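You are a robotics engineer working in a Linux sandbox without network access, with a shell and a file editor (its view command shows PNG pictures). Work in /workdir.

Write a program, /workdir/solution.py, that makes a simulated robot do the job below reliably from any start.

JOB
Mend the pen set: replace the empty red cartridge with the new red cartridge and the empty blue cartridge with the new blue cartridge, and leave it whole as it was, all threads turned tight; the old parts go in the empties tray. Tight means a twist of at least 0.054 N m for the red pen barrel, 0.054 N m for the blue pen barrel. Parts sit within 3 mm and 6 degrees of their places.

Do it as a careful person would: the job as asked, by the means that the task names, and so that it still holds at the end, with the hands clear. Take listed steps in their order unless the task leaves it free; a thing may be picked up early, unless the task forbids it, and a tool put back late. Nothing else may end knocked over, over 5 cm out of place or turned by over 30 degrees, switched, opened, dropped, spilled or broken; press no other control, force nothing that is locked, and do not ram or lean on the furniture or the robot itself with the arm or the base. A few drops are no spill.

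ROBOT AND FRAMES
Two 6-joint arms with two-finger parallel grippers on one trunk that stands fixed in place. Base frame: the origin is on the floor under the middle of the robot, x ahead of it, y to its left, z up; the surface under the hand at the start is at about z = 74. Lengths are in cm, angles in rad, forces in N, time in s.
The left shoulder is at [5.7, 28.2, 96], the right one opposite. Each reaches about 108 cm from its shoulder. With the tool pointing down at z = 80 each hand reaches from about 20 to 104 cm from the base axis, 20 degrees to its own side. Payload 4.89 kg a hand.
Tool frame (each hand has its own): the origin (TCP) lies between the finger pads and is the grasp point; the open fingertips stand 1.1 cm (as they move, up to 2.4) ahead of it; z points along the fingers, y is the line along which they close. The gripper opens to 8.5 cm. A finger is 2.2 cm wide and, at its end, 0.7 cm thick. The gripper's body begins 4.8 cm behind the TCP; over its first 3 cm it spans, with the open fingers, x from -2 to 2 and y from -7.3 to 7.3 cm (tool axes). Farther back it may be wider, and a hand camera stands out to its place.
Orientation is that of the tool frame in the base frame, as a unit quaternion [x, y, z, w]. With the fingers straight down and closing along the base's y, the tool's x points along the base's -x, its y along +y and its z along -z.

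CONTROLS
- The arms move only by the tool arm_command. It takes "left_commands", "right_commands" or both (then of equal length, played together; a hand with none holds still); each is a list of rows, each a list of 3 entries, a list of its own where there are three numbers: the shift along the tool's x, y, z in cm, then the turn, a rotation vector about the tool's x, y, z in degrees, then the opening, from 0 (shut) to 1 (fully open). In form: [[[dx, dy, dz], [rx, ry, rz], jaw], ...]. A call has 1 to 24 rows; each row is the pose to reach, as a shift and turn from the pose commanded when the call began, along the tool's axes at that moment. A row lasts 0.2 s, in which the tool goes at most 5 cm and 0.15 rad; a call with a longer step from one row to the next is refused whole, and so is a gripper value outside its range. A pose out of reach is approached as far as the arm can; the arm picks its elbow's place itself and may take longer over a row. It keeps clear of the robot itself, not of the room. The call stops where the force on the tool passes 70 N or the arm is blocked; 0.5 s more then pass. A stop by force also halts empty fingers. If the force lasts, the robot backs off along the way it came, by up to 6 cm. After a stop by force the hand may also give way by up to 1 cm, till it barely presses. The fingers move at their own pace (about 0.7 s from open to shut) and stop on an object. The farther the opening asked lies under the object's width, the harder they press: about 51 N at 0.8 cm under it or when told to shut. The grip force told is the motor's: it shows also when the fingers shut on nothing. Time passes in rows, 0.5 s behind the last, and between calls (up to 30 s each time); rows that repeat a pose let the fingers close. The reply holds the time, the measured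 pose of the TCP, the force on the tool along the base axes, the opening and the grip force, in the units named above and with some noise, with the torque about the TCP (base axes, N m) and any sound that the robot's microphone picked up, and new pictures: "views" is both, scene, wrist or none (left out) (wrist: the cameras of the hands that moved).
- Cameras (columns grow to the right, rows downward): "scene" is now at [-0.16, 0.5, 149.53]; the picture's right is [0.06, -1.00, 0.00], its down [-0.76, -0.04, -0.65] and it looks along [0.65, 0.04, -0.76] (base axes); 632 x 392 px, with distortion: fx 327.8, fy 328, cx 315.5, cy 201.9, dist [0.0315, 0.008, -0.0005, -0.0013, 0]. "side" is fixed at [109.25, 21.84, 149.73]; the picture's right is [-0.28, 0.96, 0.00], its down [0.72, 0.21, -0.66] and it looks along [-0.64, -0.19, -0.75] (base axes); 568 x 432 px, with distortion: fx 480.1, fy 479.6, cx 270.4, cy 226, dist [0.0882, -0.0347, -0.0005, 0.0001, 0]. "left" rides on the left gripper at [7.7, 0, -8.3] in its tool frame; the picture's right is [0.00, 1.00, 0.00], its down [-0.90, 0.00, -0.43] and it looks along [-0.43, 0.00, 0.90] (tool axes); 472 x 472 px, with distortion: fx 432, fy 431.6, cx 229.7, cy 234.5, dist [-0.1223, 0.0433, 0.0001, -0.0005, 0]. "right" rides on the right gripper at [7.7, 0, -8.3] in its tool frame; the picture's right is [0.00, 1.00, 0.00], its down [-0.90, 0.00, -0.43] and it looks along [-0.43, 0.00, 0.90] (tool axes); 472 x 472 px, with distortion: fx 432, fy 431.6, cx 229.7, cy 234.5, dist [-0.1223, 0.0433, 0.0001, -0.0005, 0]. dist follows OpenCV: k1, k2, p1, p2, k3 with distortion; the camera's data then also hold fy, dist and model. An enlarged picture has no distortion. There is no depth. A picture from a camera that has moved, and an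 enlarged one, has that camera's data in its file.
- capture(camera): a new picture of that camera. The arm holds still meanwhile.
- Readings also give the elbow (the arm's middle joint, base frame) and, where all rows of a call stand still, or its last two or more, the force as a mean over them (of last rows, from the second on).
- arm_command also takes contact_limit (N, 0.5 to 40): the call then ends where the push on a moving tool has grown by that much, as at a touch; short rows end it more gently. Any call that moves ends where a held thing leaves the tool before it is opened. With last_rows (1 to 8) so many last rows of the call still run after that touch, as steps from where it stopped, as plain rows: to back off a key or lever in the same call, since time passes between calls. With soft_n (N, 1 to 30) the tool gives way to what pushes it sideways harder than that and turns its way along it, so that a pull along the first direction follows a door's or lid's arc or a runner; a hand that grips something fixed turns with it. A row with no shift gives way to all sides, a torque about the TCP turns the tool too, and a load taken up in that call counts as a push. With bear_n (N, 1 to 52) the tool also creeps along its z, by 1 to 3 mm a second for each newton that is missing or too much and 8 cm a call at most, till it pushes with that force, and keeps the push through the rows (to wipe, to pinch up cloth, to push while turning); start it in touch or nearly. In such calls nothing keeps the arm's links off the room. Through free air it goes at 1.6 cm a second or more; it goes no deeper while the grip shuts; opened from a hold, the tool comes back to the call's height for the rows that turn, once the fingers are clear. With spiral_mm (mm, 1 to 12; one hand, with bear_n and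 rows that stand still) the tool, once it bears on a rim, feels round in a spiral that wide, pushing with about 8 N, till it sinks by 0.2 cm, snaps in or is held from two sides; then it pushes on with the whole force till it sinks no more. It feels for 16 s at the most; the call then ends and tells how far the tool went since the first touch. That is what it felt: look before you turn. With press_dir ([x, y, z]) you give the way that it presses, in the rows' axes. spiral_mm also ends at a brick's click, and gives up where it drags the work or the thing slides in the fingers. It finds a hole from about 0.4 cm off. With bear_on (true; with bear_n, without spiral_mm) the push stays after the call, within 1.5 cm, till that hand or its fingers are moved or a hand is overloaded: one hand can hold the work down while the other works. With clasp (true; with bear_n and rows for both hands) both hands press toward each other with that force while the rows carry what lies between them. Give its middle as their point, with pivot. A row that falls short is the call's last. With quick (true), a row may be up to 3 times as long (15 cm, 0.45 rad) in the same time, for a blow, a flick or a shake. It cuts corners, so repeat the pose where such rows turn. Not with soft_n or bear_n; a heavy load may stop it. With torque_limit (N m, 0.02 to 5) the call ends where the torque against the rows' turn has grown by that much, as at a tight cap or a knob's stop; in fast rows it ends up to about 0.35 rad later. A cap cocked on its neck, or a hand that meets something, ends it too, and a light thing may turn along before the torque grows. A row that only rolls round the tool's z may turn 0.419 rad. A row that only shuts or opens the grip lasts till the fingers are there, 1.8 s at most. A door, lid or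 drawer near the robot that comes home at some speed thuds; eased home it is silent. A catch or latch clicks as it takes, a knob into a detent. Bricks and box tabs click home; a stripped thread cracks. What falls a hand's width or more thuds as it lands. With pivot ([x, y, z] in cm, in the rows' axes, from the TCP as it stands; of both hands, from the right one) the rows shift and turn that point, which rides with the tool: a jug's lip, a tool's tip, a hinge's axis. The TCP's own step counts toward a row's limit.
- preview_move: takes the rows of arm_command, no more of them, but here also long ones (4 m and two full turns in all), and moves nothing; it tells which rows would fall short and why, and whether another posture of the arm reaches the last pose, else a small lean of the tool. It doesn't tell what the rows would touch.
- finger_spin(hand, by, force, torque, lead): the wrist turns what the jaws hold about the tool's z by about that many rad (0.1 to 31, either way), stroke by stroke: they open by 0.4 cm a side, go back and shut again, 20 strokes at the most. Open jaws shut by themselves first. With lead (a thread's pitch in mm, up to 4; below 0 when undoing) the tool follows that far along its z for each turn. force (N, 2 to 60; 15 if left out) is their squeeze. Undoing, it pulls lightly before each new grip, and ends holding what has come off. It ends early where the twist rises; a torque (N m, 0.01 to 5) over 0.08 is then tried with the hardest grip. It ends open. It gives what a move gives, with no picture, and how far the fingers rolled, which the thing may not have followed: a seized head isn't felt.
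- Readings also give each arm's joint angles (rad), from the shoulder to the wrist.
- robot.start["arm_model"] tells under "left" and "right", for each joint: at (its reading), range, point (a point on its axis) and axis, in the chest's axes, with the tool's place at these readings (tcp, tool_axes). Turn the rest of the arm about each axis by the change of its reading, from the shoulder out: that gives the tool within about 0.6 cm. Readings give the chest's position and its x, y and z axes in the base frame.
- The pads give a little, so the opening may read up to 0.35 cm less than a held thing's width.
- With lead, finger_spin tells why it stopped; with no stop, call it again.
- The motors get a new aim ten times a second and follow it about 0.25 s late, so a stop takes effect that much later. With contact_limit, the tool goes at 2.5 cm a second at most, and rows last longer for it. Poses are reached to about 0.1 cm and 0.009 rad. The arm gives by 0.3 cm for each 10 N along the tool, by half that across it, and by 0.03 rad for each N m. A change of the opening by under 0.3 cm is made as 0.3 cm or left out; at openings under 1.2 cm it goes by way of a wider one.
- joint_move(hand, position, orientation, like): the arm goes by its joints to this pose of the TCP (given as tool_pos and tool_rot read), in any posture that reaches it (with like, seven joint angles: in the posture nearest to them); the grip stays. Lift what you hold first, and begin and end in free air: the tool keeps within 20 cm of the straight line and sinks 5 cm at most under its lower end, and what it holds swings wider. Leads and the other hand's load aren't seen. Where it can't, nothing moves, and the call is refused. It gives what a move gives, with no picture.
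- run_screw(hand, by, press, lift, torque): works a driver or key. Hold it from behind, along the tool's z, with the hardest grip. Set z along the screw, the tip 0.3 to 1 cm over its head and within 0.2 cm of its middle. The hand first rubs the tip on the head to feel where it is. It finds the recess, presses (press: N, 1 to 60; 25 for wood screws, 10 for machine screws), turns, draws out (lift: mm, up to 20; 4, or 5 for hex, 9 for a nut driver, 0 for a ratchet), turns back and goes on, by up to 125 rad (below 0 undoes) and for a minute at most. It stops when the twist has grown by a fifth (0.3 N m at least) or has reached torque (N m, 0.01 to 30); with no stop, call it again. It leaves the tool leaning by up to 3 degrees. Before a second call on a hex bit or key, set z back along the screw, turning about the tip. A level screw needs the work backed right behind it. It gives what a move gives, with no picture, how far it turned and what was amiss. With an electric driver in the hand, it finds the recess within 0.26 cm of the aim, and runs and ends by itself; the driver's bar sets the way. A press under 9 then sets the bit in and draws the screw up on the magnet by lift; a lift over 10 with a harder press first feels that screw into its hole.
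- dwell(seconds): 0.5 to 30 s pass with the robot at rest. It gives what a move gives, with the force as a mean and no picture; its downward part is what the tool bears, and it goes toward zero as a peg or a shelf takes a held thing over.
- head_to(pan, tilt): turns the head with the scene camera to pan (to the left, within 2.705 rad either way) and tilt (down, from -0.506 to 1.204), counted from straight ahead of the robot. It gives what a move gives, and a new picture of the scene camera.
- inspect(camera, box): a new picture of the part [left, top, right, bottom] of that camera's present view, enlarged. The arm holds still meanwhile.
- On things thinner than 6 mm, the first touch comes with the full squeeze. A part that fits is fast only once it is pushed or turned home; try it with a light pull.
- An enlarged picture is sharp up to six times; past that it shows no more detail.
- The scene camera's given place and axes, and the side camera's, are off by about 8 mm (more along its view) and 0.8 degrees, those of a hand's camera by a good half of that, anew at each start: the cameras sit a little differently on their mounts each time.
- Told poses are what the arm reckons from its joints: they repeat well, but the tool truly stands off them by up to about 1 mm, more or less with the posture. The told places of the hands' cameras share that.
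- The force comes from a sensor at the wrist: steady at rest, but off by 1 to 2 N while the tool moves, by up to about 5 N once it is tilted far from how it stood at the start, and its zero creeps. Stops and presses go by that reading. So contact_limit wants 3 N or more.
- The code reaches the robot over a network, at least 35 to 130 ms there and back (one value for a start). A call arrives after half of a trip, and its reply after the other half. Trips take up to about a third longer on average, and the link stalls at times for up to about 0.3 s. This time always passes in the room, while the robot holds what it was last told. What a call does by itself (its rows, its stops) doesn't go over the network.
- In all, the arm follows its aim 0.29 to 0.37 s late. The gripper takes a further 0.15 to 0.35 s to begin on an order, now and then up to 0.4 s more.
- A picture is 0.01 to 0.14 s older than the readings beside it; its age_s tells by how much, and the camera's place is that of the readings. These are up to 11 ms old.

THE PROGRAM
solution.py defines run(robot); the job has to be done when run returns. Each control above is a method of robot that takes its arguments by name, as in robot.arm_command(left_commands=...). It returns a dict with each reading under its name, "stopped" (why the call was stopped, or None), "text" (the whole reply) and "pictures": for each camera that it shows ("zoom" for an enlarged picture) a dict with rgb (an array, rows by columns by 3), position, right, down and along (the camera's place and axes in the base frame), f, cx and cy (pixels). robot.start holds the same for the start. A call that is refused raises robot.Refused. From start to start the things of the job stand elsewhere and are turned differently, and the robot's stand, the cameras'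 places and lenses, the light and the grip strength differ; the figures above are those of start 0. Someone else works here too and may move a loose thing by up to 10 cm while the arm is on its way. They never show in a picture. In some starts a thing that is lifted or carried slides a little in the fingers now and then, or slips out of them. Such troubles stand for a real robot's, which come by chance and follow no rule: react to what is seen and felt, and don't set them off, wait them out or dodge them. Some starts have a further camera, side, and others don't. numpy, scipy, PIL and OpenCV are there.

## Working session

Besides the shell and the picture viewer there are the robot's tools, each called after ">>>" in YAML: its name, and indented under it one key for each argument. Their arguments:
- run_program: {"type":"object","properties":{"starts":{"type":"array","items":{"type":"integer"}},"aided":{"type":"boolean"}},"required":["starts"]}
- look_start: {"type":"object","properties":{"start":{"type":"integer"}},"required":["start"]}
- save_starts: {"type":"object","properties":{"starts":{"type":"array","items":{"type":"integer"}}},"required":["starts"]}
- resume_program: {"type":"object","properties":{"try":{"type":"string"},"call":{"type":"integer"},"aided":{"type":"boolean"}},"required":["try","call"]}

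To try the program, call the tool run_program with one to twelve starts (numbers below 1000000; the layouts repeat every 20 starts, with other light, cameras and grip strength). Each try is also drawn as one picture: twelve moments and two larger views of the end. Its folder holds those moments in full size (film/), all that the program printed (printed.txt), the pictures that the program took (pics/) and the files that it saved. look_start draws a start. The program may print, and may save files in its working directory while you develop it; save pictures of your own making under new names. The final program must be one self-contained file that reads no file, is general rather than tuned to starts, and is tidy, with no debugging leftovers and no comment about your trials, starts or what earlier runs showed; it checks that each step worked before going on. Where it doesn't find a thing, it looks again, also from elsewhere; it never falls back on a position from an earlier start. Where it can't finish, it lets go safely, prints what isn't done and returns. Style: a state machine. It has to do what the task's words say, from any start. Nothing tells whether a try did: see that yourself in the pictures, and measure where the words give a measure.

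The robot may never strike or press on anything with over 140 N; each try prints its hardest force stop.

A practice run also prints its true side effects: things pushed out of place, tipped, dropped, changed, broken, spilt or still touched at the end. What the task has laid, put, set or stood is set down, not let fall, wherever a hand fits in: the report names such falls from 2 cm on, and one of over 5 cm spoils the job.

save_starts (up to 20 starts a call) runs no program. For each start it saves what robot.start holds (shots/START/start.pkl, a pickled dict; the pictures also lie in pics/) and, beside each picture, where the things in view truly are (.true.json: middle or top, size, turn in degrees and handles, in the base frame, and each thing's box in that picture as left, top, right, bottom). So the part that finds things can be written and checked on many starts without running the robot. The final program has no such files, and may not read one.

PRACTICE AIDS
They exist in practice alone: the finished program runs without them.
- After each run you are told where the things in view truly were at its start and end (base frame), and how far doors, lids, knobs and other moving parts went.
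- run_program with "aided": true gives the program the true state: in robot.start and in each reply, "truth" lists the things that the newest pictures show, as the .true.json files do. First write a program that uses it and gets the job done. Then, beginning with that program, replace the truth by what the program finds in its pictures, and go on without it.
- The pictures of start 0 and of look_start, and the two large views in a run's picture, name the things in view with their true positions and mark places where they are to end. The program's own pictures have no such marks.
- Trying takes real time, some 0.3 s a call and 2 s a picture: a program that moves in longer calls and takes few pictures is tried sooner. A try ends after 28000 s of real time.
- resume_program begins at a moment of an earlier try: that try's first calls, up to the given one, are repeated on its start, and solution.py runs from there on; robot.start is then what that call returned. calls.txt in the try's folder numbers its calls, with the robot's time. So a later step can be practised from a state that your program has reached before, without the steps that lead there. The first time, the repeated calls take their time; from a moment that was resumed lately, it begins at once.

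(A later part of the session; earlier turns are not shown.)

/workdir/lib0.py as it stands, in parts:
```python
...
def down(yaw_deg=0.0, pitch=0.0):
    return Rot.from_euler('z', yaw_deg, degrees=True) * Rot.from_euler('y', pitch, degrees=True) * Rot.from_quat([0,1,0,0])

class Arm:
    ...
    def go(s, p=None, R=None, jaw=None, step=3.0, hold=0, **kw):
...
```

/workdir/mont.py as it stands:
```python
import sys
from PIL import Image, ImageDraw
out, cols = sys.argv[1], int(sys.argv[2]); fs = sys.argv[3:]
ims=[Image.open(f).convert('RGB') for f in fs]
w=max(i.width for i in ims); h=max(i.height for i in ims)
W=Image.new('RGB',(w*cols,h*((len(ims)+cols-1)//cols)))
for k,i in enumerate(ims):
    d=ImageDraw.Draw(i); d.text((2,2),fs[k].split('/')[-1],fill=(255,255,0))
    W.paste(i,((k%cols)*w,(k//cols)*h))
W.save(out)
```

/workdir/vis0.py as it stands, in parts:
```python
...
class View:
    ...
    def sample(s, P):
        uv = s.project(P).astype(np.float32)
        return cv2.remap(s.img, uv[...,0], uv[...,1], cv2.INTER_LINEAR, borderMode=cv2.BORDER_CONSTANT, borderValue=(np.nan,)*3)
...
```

View /workdir/v/grip.png

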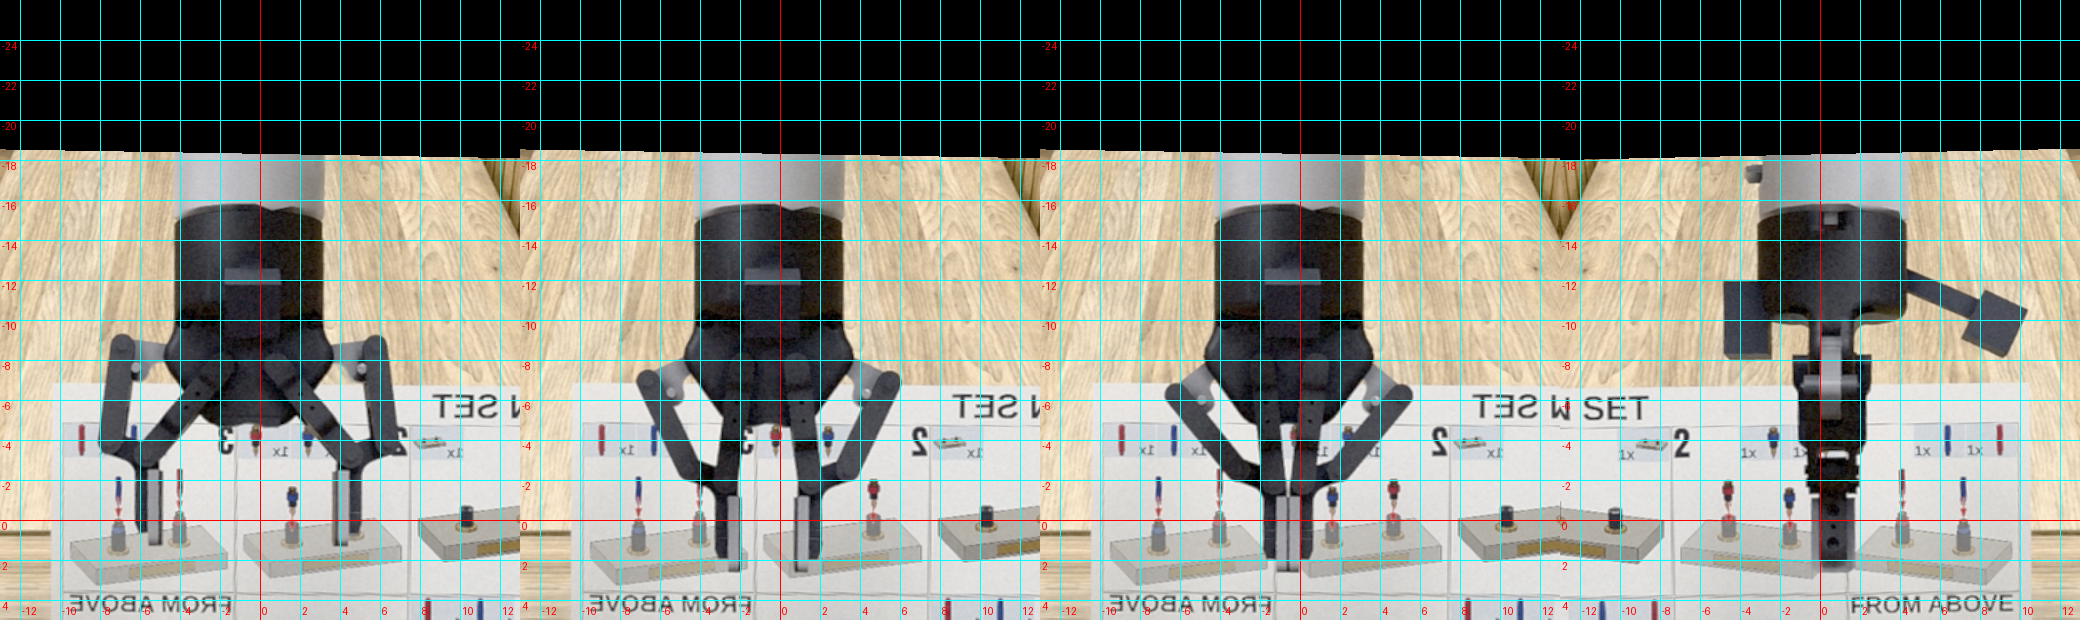

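```bash
cd /workdir
cat > exp2.py <<'EOF'

def run(robot):
    L=Arm(robot,'left'); R=Arm(robot,'right'); L.jaw=0; R.jaw=0
    L.go(L.p+[0,0,1],step=.5); L.go(L.p+[0,5,12]); L.go([58,35,100],down(0))
    R.go([60.9,9.25,90]); R.go([58,7,90]); R.go(R=down(0)); R.go(jaw=0.3); robot.dwell(seconds=2)
    R.go([58,7,94])
    for c,d in (((61.3,-17),(62,-13.5,88)),((65.8,-9.1),(55,-6,90))):
        R.go([c[0],c[1],94]); R.go([c[0],c[1],79.5]); R.go(jaw=0); R.go([c[0],c[1],d[2]]); R.go(d,down(0,4)); R.go(jaw=0.3); robot.dwell(seconds=2); R.go(R=down(0))
    D=[]
    R.go(jaw=1)
    for p in ((58,7,95),(62,-13,92),(55,-6,92)):
        R.go([R.p[0],R.p[1],95]); R.go([p[0],p[1],95]); R.go(p,hold=1); r=robot.capture(camera='right'); D.append(r['pictures']['right']); D.append(robot.inspect(camera='right',box=[110,60,350,300])['pictures']['zoom'])
    R.go([55,-30,100])
    L.go([69.7,30.4,90],jaw=0.35); L.go([69.7,30.4,80.07]); L.go(jaw=0); L.go([69.7,30.4,93]); L.go([68,18,93],down(0,3)); L.go(jaw=0.4); robot.dwell(seconds=3)
    L.go([68,18,94],down(0),jaw=1,hold=1); r=robot.capture(camera='left'); D.append(r['pictures']['left']); D.append(robot.inspect(camera='left',box=[110,60,350,300])['pictures']['zoom'])
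    pickle.dump(D,open('data.pkl','wb'))
EOF
cat lib0.py exp2.py > solution.py
```

```text
(no output)
```

>>> resume_program:
  try: "009_start0"
  call: 56
  aided: true

```text
start 0: the program ran to its end; ended at 274 s after 52 calls; force stops 0; side effects: none; picture: runs/017_start0/film.png
truly, at the start (base frame, cm): pen stand middle [60.7, 5.0, 77.3], turned -93.0 degrees; red nib section middle [60.9, 9.2, 79.3], turned -93.0 degrees; red cartridge middle [61.3, -17.0, 77.1], turned -91.0 degrees; red pen barrel middle [60.9, 9.2, 84.2], turned -93.0 degrees; blue nib section middle [60.5, 0.8, 79.3], turned -93.0 degrees; blue cartridge middle [65.8, -9.1, 77.1], turned -91.0 degrees; blue pen barrel middle [60.5, 0.8, 84.2], turned -93.0 degrees; empties tray top [59.6, 27.5, 75.2], turned -91.0 degrees; black cartridge middle [61.4, -13.0, 77.1], turned -91.0 degrees; green cartridge middle [61.4, -9.0, 77.1], turned -91.0 degrees; cartridge holder middle [63.6, -13.0, 75.6], turned -91.0 degrees; empties tray middle [59.6, 27.5, 76.0], turned -91.0 degrees; teal work mat middle [62.8, 7.5, 74.4], turned -91.0 degrees; barrel rest middle [69.6, 27.4, 76.2], turned -91.0 degrees; tester pen leaflet middle [89.7, 8.3, 87.3], turned -89.0 degrees
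truly, at the end (base frame, cm): pen stand middle [60.8, 5.0, 77.3], turned -93.0 degrees; red nib section middle [61.0, 9.2, 79.3], turned -93.0 degrees; red cartridge middle [62.4, -11.4, 76.9], turned -172.0 degrees; red pen barrel middle [67.9, 17.7, 78.4], turned -113.0 degrees; blue nib section middle [60.6, 0.8, 79.3], turned -93.0 degrees; blue cartridge middle [52.8, -5.8, 75.2], turned -96.0 degrees; blue pen barrel middle [60.6, 0.8, 84.2], turned -93.0 degrees; empty red cartridge middle [58.1, 6.9, 78.9], turned 180.0 degrees; empties tray top [59.6, 27.5, 75.2], turned -91.0 degrees; barrel rest middle [69.6, 27.4, 76.2], turned -91.0 degrees; empties tray middle [59.6, 27.5, 76.0], turned -91.0 degrees; teal work mat middle [62.9, 7.5, 74.4], turned -91.0 degrees; tester pen leaflet middle [89.7, 8.3, 87.3], turned -89.0 degrees; black cartridge middle [61.4, -13.1, 77.1], turned -92.0 degrees; cartridge holder middle [63.6, -13.1, 75.6], turned -91.0 degrees; green cartridge middle [61.5, -9.1, 77.1], turned -89.0 degrees
```

```bash
cd /workdir && python3 -c "
import pickle
from PIL import Image
D=pickle.load(open('runs/017_start0/data.pkl','rb'))
W=Image.new('RGB',(472*4,472*2))
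for k,p in enumerate(D):
    print(p['rgb'].shape); W.paste(Image.fromarray(p['rgb']).resize((472,472)),((k//2)*472,(k%2)*472))
W.save('v/drop.png')"
```

```text
(472, 472, 3)
(472, 472, 3)
(472, 472, 3)
(472, 472, 3)
(472, 472, 3)
(472, 472, 3)
(472, 472, 3)
(472, 472, 3)
```

View /workdir/v/drop.png

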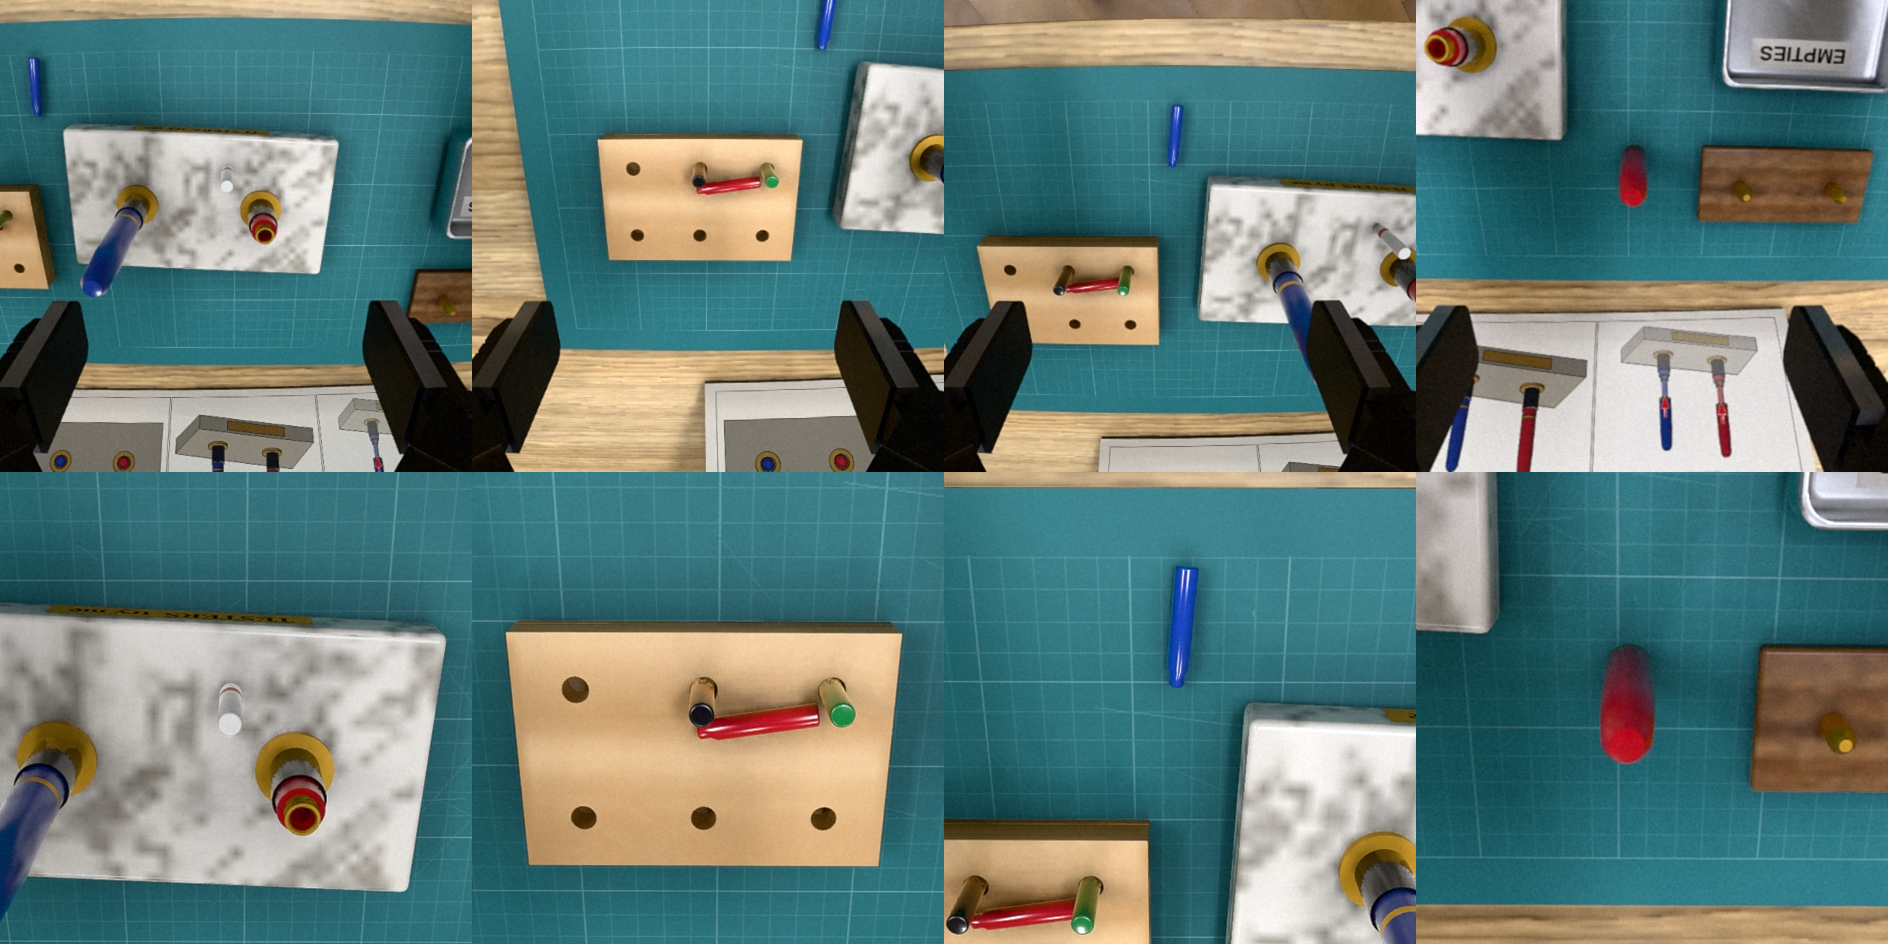

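```bash
cd /workdir && tail -32 runs/010_start0/solution.py | cut -c1-190; cut -c1-170 runs/010_start0/printed.txt | tail -32; echo; cut -c1-170 runs/011_start0/printed.txt | head -14; ls runs/009_start0/pics/*zoom*png runs/010_start0/pics/*zoom*png runs/011_start0/pics/*zoom*png
```

```text
def tr(r, *names):
    for t in r['truth']:
        if any(n in t['name'] for n in names): print('   ', t)
def brief(r, h='left'):
    o = 'right' if h=='left' else 'left'
    return ' | '.join(l for l in r['text'].split('\n') if not l.startswith((o,'chest','head',h+'_elbow',h+'_joint')))
def mini(tag, r, h):
    extra = {k:v for k,v in r.items() if k not in ('text','pictures','truth','t','stopped') and not k.startswith(('left_','right_','chest','head'))}
    print(tag, 't', r['t'], r[h+'_tool_pos'], 'F', r[h+'_wrist_force'], r.get(h+'_mean force',''), 'T', r[h+'_wrist_torque'], 'w', r[h+'_grip_width'], r[h+'_finger_force'], (r['stopped'] or 
def tr(r, *names):
    for t in r['truth']:
        if t['name'] in names and 'centre' in t: print('   ', t['name'], t['centre'], 'yaw', t['yaw'], 'tilt', t['tilt'], t['foot_top_z'])
def run(robot):
    L = Arm(robot,'left'); R = Arm(robot,'right'); R.R=down(87); R.jaw=0; L.jaw=0
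    r = R.go([60.9,9.25,95]); 
    r = L.go(L.p+[0,3,5], step=1.5); mini('L', r, 'left')
    r = L.go([45,45,100], down(0), step=4)
    r = R.go([59.6,25.3,95], step=4); r = R.go([59.6,25.3,81]); 
    r = R.go([59.6,25.3,78.8], step=0.3, contact_limit=3); mini('tray', r, 'right')
    r = R.go(jaw=0.25, hold=1); mini('open', r, 'right')
    r = R.go([59.6,25.3,95], views='wrist'); tr(r,'empty red cartridge')
    r = R.go([61.4,-17,95], down(0), step=4); r = R.go([61.4,-17,79.5], step=2, views='wrist'); tr(r,'red cartridge')
    r = R.go(jaw=0, hold=2); mini('grip', r, 'right')
    r = R.go(R.p+[0,0,0.5], step=0.25, hold=2); mini('lift', r, 'right')
    r = R.go(R.p+[0,0,3], step=1, views='wrist'); mini('lift', r, 'right'); tr(r,'red cartridge','cartridge holder')
    r = robot.inspect(camera='right', box=[170,220,290,370])
    r = R.go([61.4,-17,94]); r = R.go([61,9.2,94]); r = R.go([61,9.2,86.5], views='wrist'); tr(r,'red cartridge','red nib section')
    r = robot.inspect(camera='right', box=[170,220,290,370])
    for i in range(22):
        r = R.go([61,9.2,85.8-0.1*i], hold=2); mini('push', r, 'right')
        if r['right_wrist_force'][2]>35: break
    r = robot.capture(camera='right'); tr(r,'red cartridge','red nib section')
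    red cartridge [61.4, -17.0, 77.1] yaw -91.0 tilt 0 [75.2, 79.0]
grip t 223.8 [61.33, -17.01, 79.53] F [-0.1, 0.2, -0.1] [-0.23, 0.33, 0.02] T [-0.05, -0.02, 0.01] w 0.73 50.8  {"right joints allow a turn about the tool's z of": [2.793
lift t 225.4 [61.36, -17.02, 80.01] F [0.0, 0.1, 0.0] [-0.1, 0.02, -0.06] T [-0.03, 0.01, -0.01] w 0.73 49.8  {"right joints allow a turn about the tool's z of": [2.793, 
lift t 226.8 [61.32, -17.03, 83.0] F [-0.4, -0.2, 0.0]  T [0.0, -0.06, -0.01] w 0.73 50.6  {"right joints allow a turn about the tool's z of": [2.793, -3.142]}
    red cartridge [61.4, -17.0, 80.6] yaw -91.0 tilt 0 [78.7, 82.5]
    cartridge holder [63.6, -13.0, 75.6] yaw -91.0 tilt 0 [74.8, 76.5]
    red nib section [61.0, 9.2, 79.3] yaw -93.0 tilt 0 [77.2, 81.3]
    red cartridge [61.0, 9.2, 84.1] yaw -91.0 tilt 0 [82.2, 86.0]
push t 233.7 [60.92, 9.23, 85.77] F [0.3, -0.2, 0.4] [0.16, -0.15, 0.25] T [0.01, 0.05, 0.01] w 0.73 50.9  {"right joints allow a turn about the tool's z of": [2.443, -3.
push t 235.0 [60.93, 9.22, 85.67] F [0.1, 0.0, 0.3] [0.21, -0.11, 0.29] T [-0.01, 0.02, 0.01] w 0.73 50.6  {"right joints allow a turn about the tool's z of": [2.443, -3.
push t 236.4 [60.94, 9.21, 85.61] F [0.1, 0.2, 0.4] [0.15, -0.05, 0.41] T [-0.04, 0.02, 0.01] w 0.73 50.7  {"right joints allow a turn about the tool's z of": [2.443, -3.
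push t 238.7 [60.93, 9.21, 85.5] F [2.6, 0.2, 0.1] [1.15, -0.29, 0.7] T [-0.01, -0.14, 0.01] w 0.73 49.9  {"right joints allow a turn about the tool's z of": [2.443, -3.4
push t 240.1 [60.92, 9.21, 85.49] F [2.9, -0.1, 1.8] [2.79, -0.07, 1.84] T [0.0, -0.11, 0.01] w 0.73 50.5  {"right joints allow a turn about the tool's z of": [2.443, -3.
push t 241.4 [60.92, 9.22, 85.44] F [3.0, -0.2, 2.6] [2.97, -0.17, 2.62] T [-0.01, -0.1, 0.01] w 0.73 49.8  {"right joints allow a turn about the tool's z of": [2.443, -3
push t 242.8 [60.92, 9.22, 85.42] F [2.7, -0.2, 3.5] [2.81, -0.29, 3.36] T [-0.02, -0.11, 0.01] w 0.73 50.5  {"right joints allow a turn about the tool's z of": [2.443, -
push t 244.1 [60.93, 9.22, 85.36] F [2.2, -0.6, 4.8] [2.45, -0.6, 4.87] T [-0.01, -0.12, 0.01] w 0.73 50.5  {"right joints allow a turn about the tool's z of": [2.443, -3
push t 245.5 [60.9, 9.22, 85.29] F [2.2, -1.0, 6.5] [2.09, -0.95, 6.51] T [-0.01, -0.05, 0.01] w 0.73 50.9  {"right joints allow a turn about the tool's z of": [2.443, -3
push t 246.8 [60.92, 9.23, 85.25] F [-0.3, -1.5, 7.9] [0.22, -1.48, 7.56] T [-0.02, -0.01, 0.01] w 0.73 50.1  {"right joints allow a turn about the tool's z of": [2.443, 
push t 248.2 [60.92, 9.22, 85.05] F [1.6, -0.9, 6.5] [1.47, -1.12, 6.89] T [-0.05, -0.08, 0.01] w 0.73 50.7  {"right joints allow a turn about the tool's z of": [2.443, -
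push t 249.5 [60.91, 9.23, 85.03] F [1.6, -1.1, 7.5] [1.57, -1.16, 7.48] T [-0.06, -0.07, 0.01] w 0.73 50.3  {"right joints allow a turn about the tool's z of": [2.443, -
push t 250.9 [60.92, 9.22, 84.98] F [-0.4, -2.0, 9.9] [-0.22, -1.73, 9.49] T [-0.03, 0.06, 0.01] w 0.73 50.5  {"right joints allow a turn about the tool's z of": [2.443, 
push t 252.2 [60.91, 9.22, 84.97] F [0.9, -1.8, 10.3] [0.63, -1.68, 10.24] T [-0.05, -0.03, 0.01] w 0.73 50.4  {"right joints allow a turn about the tool's z of": [2.443,
push t 253.6 [60.9, 9.22, 84.94] F [0.8, -2.0, 11.5] [0.71, -1.89, 11.57] T [-0.06, -0.01, 0.01] w 0.73 50.7  {"right joints allow a turn about the tool's z of": [2.443, 
push t 254.9 [60.9, 9.22, 84.92] F [0.2, -2.5, 13.6] [0.35, -2.23, 13.36] T [-0.05, -0.03, 0.01] w 0.73 49.9  {"right joints allow a turn about the tool's z of": [2.443, 
push t 256.3 [60.9, 9.22, 84.92] F [0.0, -2.4, 14.2] [0.21, -2.33, 14.13] T [-0.08, -0.01, 0.01] w 0.73 50.4  {"right joints allow a turn about the tool's z of": [2.443, 
push t 257.7 [60.9, 9.22, 84.88] F [-0.1, -2.5, 15.8] [-0.11, -2.59, 15.61] T [-0.1, 0.0, 0.02] w 0.73 51.3  {"right joints allow a turn about the tool's z of": [2.443, -
push t 259.0 [60.91, 9.21, 84.83] F [-0.5, -2.9, 17.6] [-0.57, -2.94, 17.5] T [-0.1, 0.04, 0.01] w 0.73 50.5  {"right joints allow a turn about the tool's z of": [2.443, 
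push t 260.4 [60.92, 9.21, 84.79] F [-0.8, -3.3, 19.3] [-0.98, -3.24, 19.23] T [-0.11, 0.07, 0.01] w 0.73 50.1  {"right joints allow a turn about the tool's z of": [2.443
push t 261.7 [60.92, 9.2, 84.78] F [-1.0, -1.3, 20.3] [-0.98, -1.7, 19.99] T [-0.06, 0.04, 0.01] w 0.73 50.5  {"right joints allow a turn about the tool's z of": [2.443, 
push t 263.1 [60.91, 9.23, 84.71] F [-1.3, -3.0, 20.7] [-1.34, -3.19, 20.77] T [-0.16, 0.06, 0.01] w 0.73 50.7  {"right joints allow a turn about the tool's z of": [2.443
    red nib section [61.0, 9.2, 79.3] yaw -93.0 tilt 0 [77.2, 81.3]
    red cartridge [61.0, 9.2, 82.3] yaw -92.0 tilt 1 [80.4, 84.2]

push t 263.4 [60.99, 9.22, 84.6] F [-1.2, -0.8, 18.8] [-1.3, -0.81, 18.75] T [0.01, 0.02, 0.01] w 0.73 50.9  {'heard': 'snap'}
push t 264.8 [61.01, 9.24, 84.58] F [-3.8, -3.2, 20.7] [-3.59, -3.0, 20.67] T [-0.11, 0.12, 0.01] w 0.73 50.4  
push t 266.1 [61.0, 9.22, 84.49] F [-1.6, -0.9, 21.5] [-2.07, -1.57, 21.14] T [-0.03, 0.05, 0.01] w 0.73 50.8  
push t 267.5 [61.0, 9.22, 84.49] F [-1.3, -0.9, 21.4] [-1.44, -0.82, 21.3] T [-0.02, 0.07, 0.0] w 0.73 50.2  
push t 268.8 [61.0, 9.23, 84.49] F [-2.5, -3.6, 24.9] [-2.36, -3.36, 24.61] T [-0.08, 0.1, 0.0] w 0.73 50.4  
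push t 270.2 [61.0, 9.22, 84.48] F [-2.5, -1.7, 26.6] [-2.37, -1.82, 26.59] T [-0.05, 0.08, 0.0] w 0.73 51.0  
push t 271.5 [61.01, 9.22, 84.48] F [-2.6, -1.9, 28.8] [-2.67, -1.7, 28.43] T [-0.04, 0.13, 0.0] w 0.73 51.3  
push t 272.9 [61.01, 9.23, 84.48] F [-2.9, -2.1, 30.6] [-2.98, -2.02, 30.34] T [-0.06, 0.13, 0.0] w 0.73 50.7  
push t 274.2 [61.02, 9.23, 84.45] F [-3.0, -2.3, 32.0] [-3.16, -2.17, 31.92] T [-0.05, 0.09, 0.01] w 0.73 50.4  
push t 275.6 [61.02, 9.22, 84.42] F [-3.0, -1.9, 31.8] [-3.21, -2.17, 32.12] T [-0.11, 0.09, 0.01] w 0.73 50.2  
push t 276.9 [61.05, 9.2, 84.32] F [-2.8, -1.8, 32.3] [-2.98, -1.76, 32.39] T [-0.11, 0.06, 0.0] w 0.73 50.3  
push t 278.3 [61.08, 9.24, 84.2] F [-2.9, -1.8, 32.5] [-3.09, -1.9, 32.61] T [-0.11, 0.1, 0.01] w 0.73 50.8  
    red nib section [61.1, 9.2, 79.3] yaw -93.0 tilt 0 [77.2, 81.3]
    red cartridge [61.1, 9.2, 81.9] yaw -91.0 tilt 0 [80.0, 83.8]
runs/009_start0/pics/048_zoom.png
runs/009_start0/pics/049_zoom.png
runs/009_start0/pics/067_zoom.png
runs/009_start0/pics/069_zoom.png
runs/009_start0/pics/070_zoom.png
runs/010_start0/pics/072_zoom.png
runs/010_start0/pics/088_zoom.png
runs/010_start0/pics/092_zoom.png
runs/011_start0/pics/137_zoom.png
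```

```bash
cd /workdir && python3 mont.py v/emp.png 4 runs/009_start0/pics/067_zoom.png runs/009_start0/pics/069_zoom.png runs/010_start0/pics/088_zoom.png runs/011_start0/pics/137_zoom.png
```

```text
(no output)
```

View /workdir/v/emp.png

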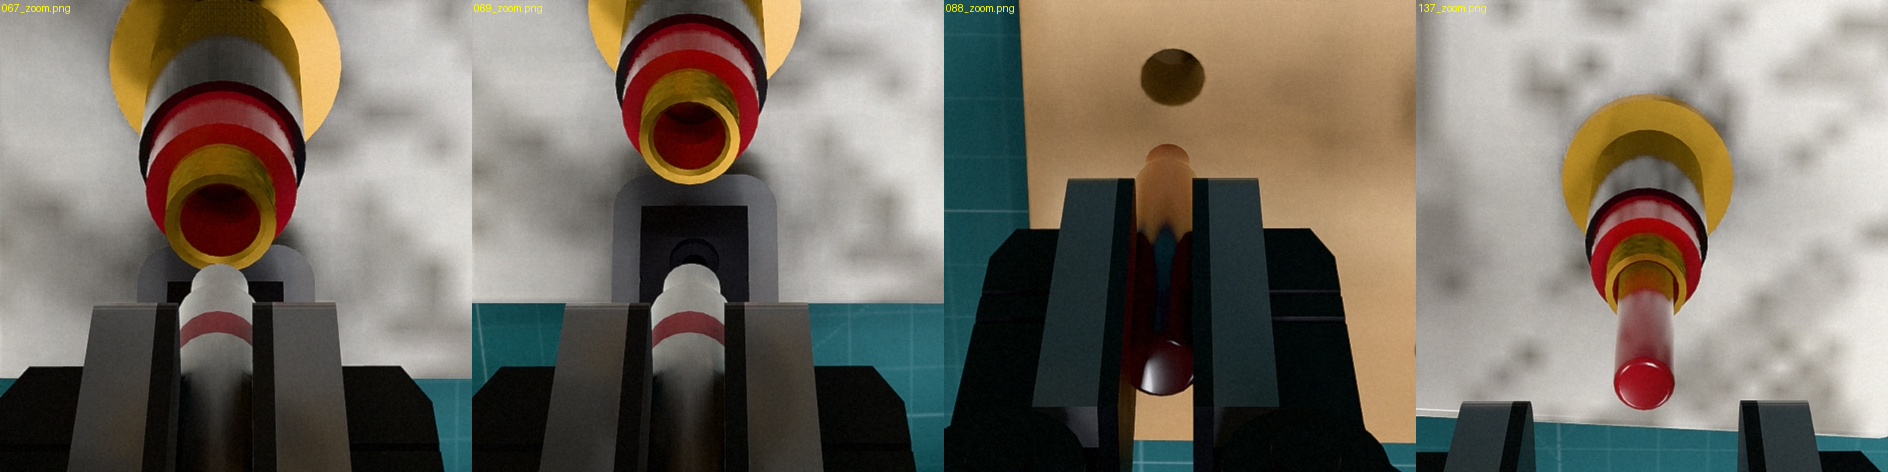

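```bash
cd /workdir && cat > st1.py <<'EOF'
import pickle,json,glob
from vis0 import *
def truth(s):
    th={}
    for f in glob.glob(f'shots/{s}/pics/*.true.json'):
        for t in json.load(open(f))['things']:
            if 'centre' in t: th[t['name']]=t
    return th
if __name__=='__main__':
  S={}
  for s in range(20):
    d=pickle.load(open(f'shots/{s}/start.pkl','rb')); T=truth(s)
    for cam in ('scene','left','right'):
        v=View(d['pictures'][cam])
        for n,z in (('teal work mat',74.8),('pen stand',77),('cartridge holder',76.5),('barrel rest',75.6),('empties tray',76.5)):
            t=T[n]; a=np.radians(t['yaw']); U,V=np.meshgrid(np.linspace(-.35,.35,25)*t['size'][0],np.linspace(-.25,.25,9)*t['size'][1])
            P=np.stack([t['centre'][0]+U*np.cos(a)-V*np.sin(a),t['centre'][1]+U*np.sin(a)+V*np.cos(a),0*U+z],-1)
            c=v.sample(P).reshape(-1,3); c=c[~np.isnan(c).any(1)]
            if 'mat' in n: c=c[c[:,1]>1.4*c[:,0]]
            if len(c)>100: S.setdefault((n,cam=='scene'),[]).append(np.median(c,0))
  for k,c in S.items():
    c=np.array(c); r,g,b=c.T
    f=lambda x:np.percentile(x,[0,10,50,90,100]).round(2)
    print(k,len(c),'\n   G',f(g),'warm',f((r-b)/(r+b+20)),'teal',f((np.minimum(g,b)-r)/(g+15)),'b/g',f(b/g))
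EOF
python3 st1.py
```

```text
('teal work mat', True) 15 
   G [ 76.09  85.61  90.73 123.45 138.12] warm [-0.47 -0.43 -0.4  -0.33 -0.3 ] teal [0.41 0.46 0.52 0.57 0.58] b/g [0.93 0.97 1.02 1.1  1.11]
('pen stand', True) 20 
   G [145.21 157.91 184.28 218.82 252.4 ] warm [0.01 0.02 0.06 0.09 0.15] teal [-0.28 -0.17 -0.12 -0.04 -0.03] b/g [0.83 0.89 0.92 0.97 0.99]
('cartridge holder', True) 20 
   G [133.84 147.12 173.22 189.75 238.52] warm [0.2  0.21 0.26 0.29 0.34] teal [-0.65 -0.55 -0.48 -0.41 -0.34] b/g [0.63 0.67 0.71 0.75 0.76]
('barrel rest', True) 20 
   G [ 45.84  69.81  95.59 109.8  118.65] warm [-0.33 -0.12  0.21  0.29  0.37] teal [-0.7  -0.57 -0.41  0.17  0.47] b/g [0.59 0.69 0.78 0.97 1.01]
('empties tray', True) 20 
   G [ 99.57 117.82 154.99 195.71 212.45] warm [-0.1  -0.04  0.02  0.05  0.09] teal [-0.16 -0.1  -0.03  0.03  0.17] b/g [0.88 0.93 0.98 1.03 1.07]
('pen stand', False) 16 
   G [ 30.97  96.05 177.57 205.03 249.24] warm [-0.    0.01  0.09  0.16  0.46] teal [-0.71 -0.3  -0.17 -0.02  0.  ] b/g [0.31 0.81 0.89 0.98 1.  ]
('barrel rest', False) 20 
   G [ 42.75  59.8   73.75 100.49 125.19] warm [0.22 0.28 0.34 0.5  0.58] teal [-1.04 -0.92 -0.65 -0.54 -0.41] b/g [0.27 0.41 0.63 0.72 0.76]
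('empties tray', False) 17 
   G [131.84 154.82 197.19 220.19 248.91] warm [-0.05 -0.04  0.01  0.05  0.06] teal [-0.11 -0.09 -0.01  0.05  0.06] b/g [0.92 0.94 0.99 1.05 1.06]
('cartridge holder', False) 20 
   G [130.32 161.62 177.66 198.42 204.68] warm [0.2  0.23 0.27 0.32 0.33] teal [-0.63 -0.6  -0.51 -0.44 -0.39] b/g [0.63 0.64 0.7  0.75 0.76]
```

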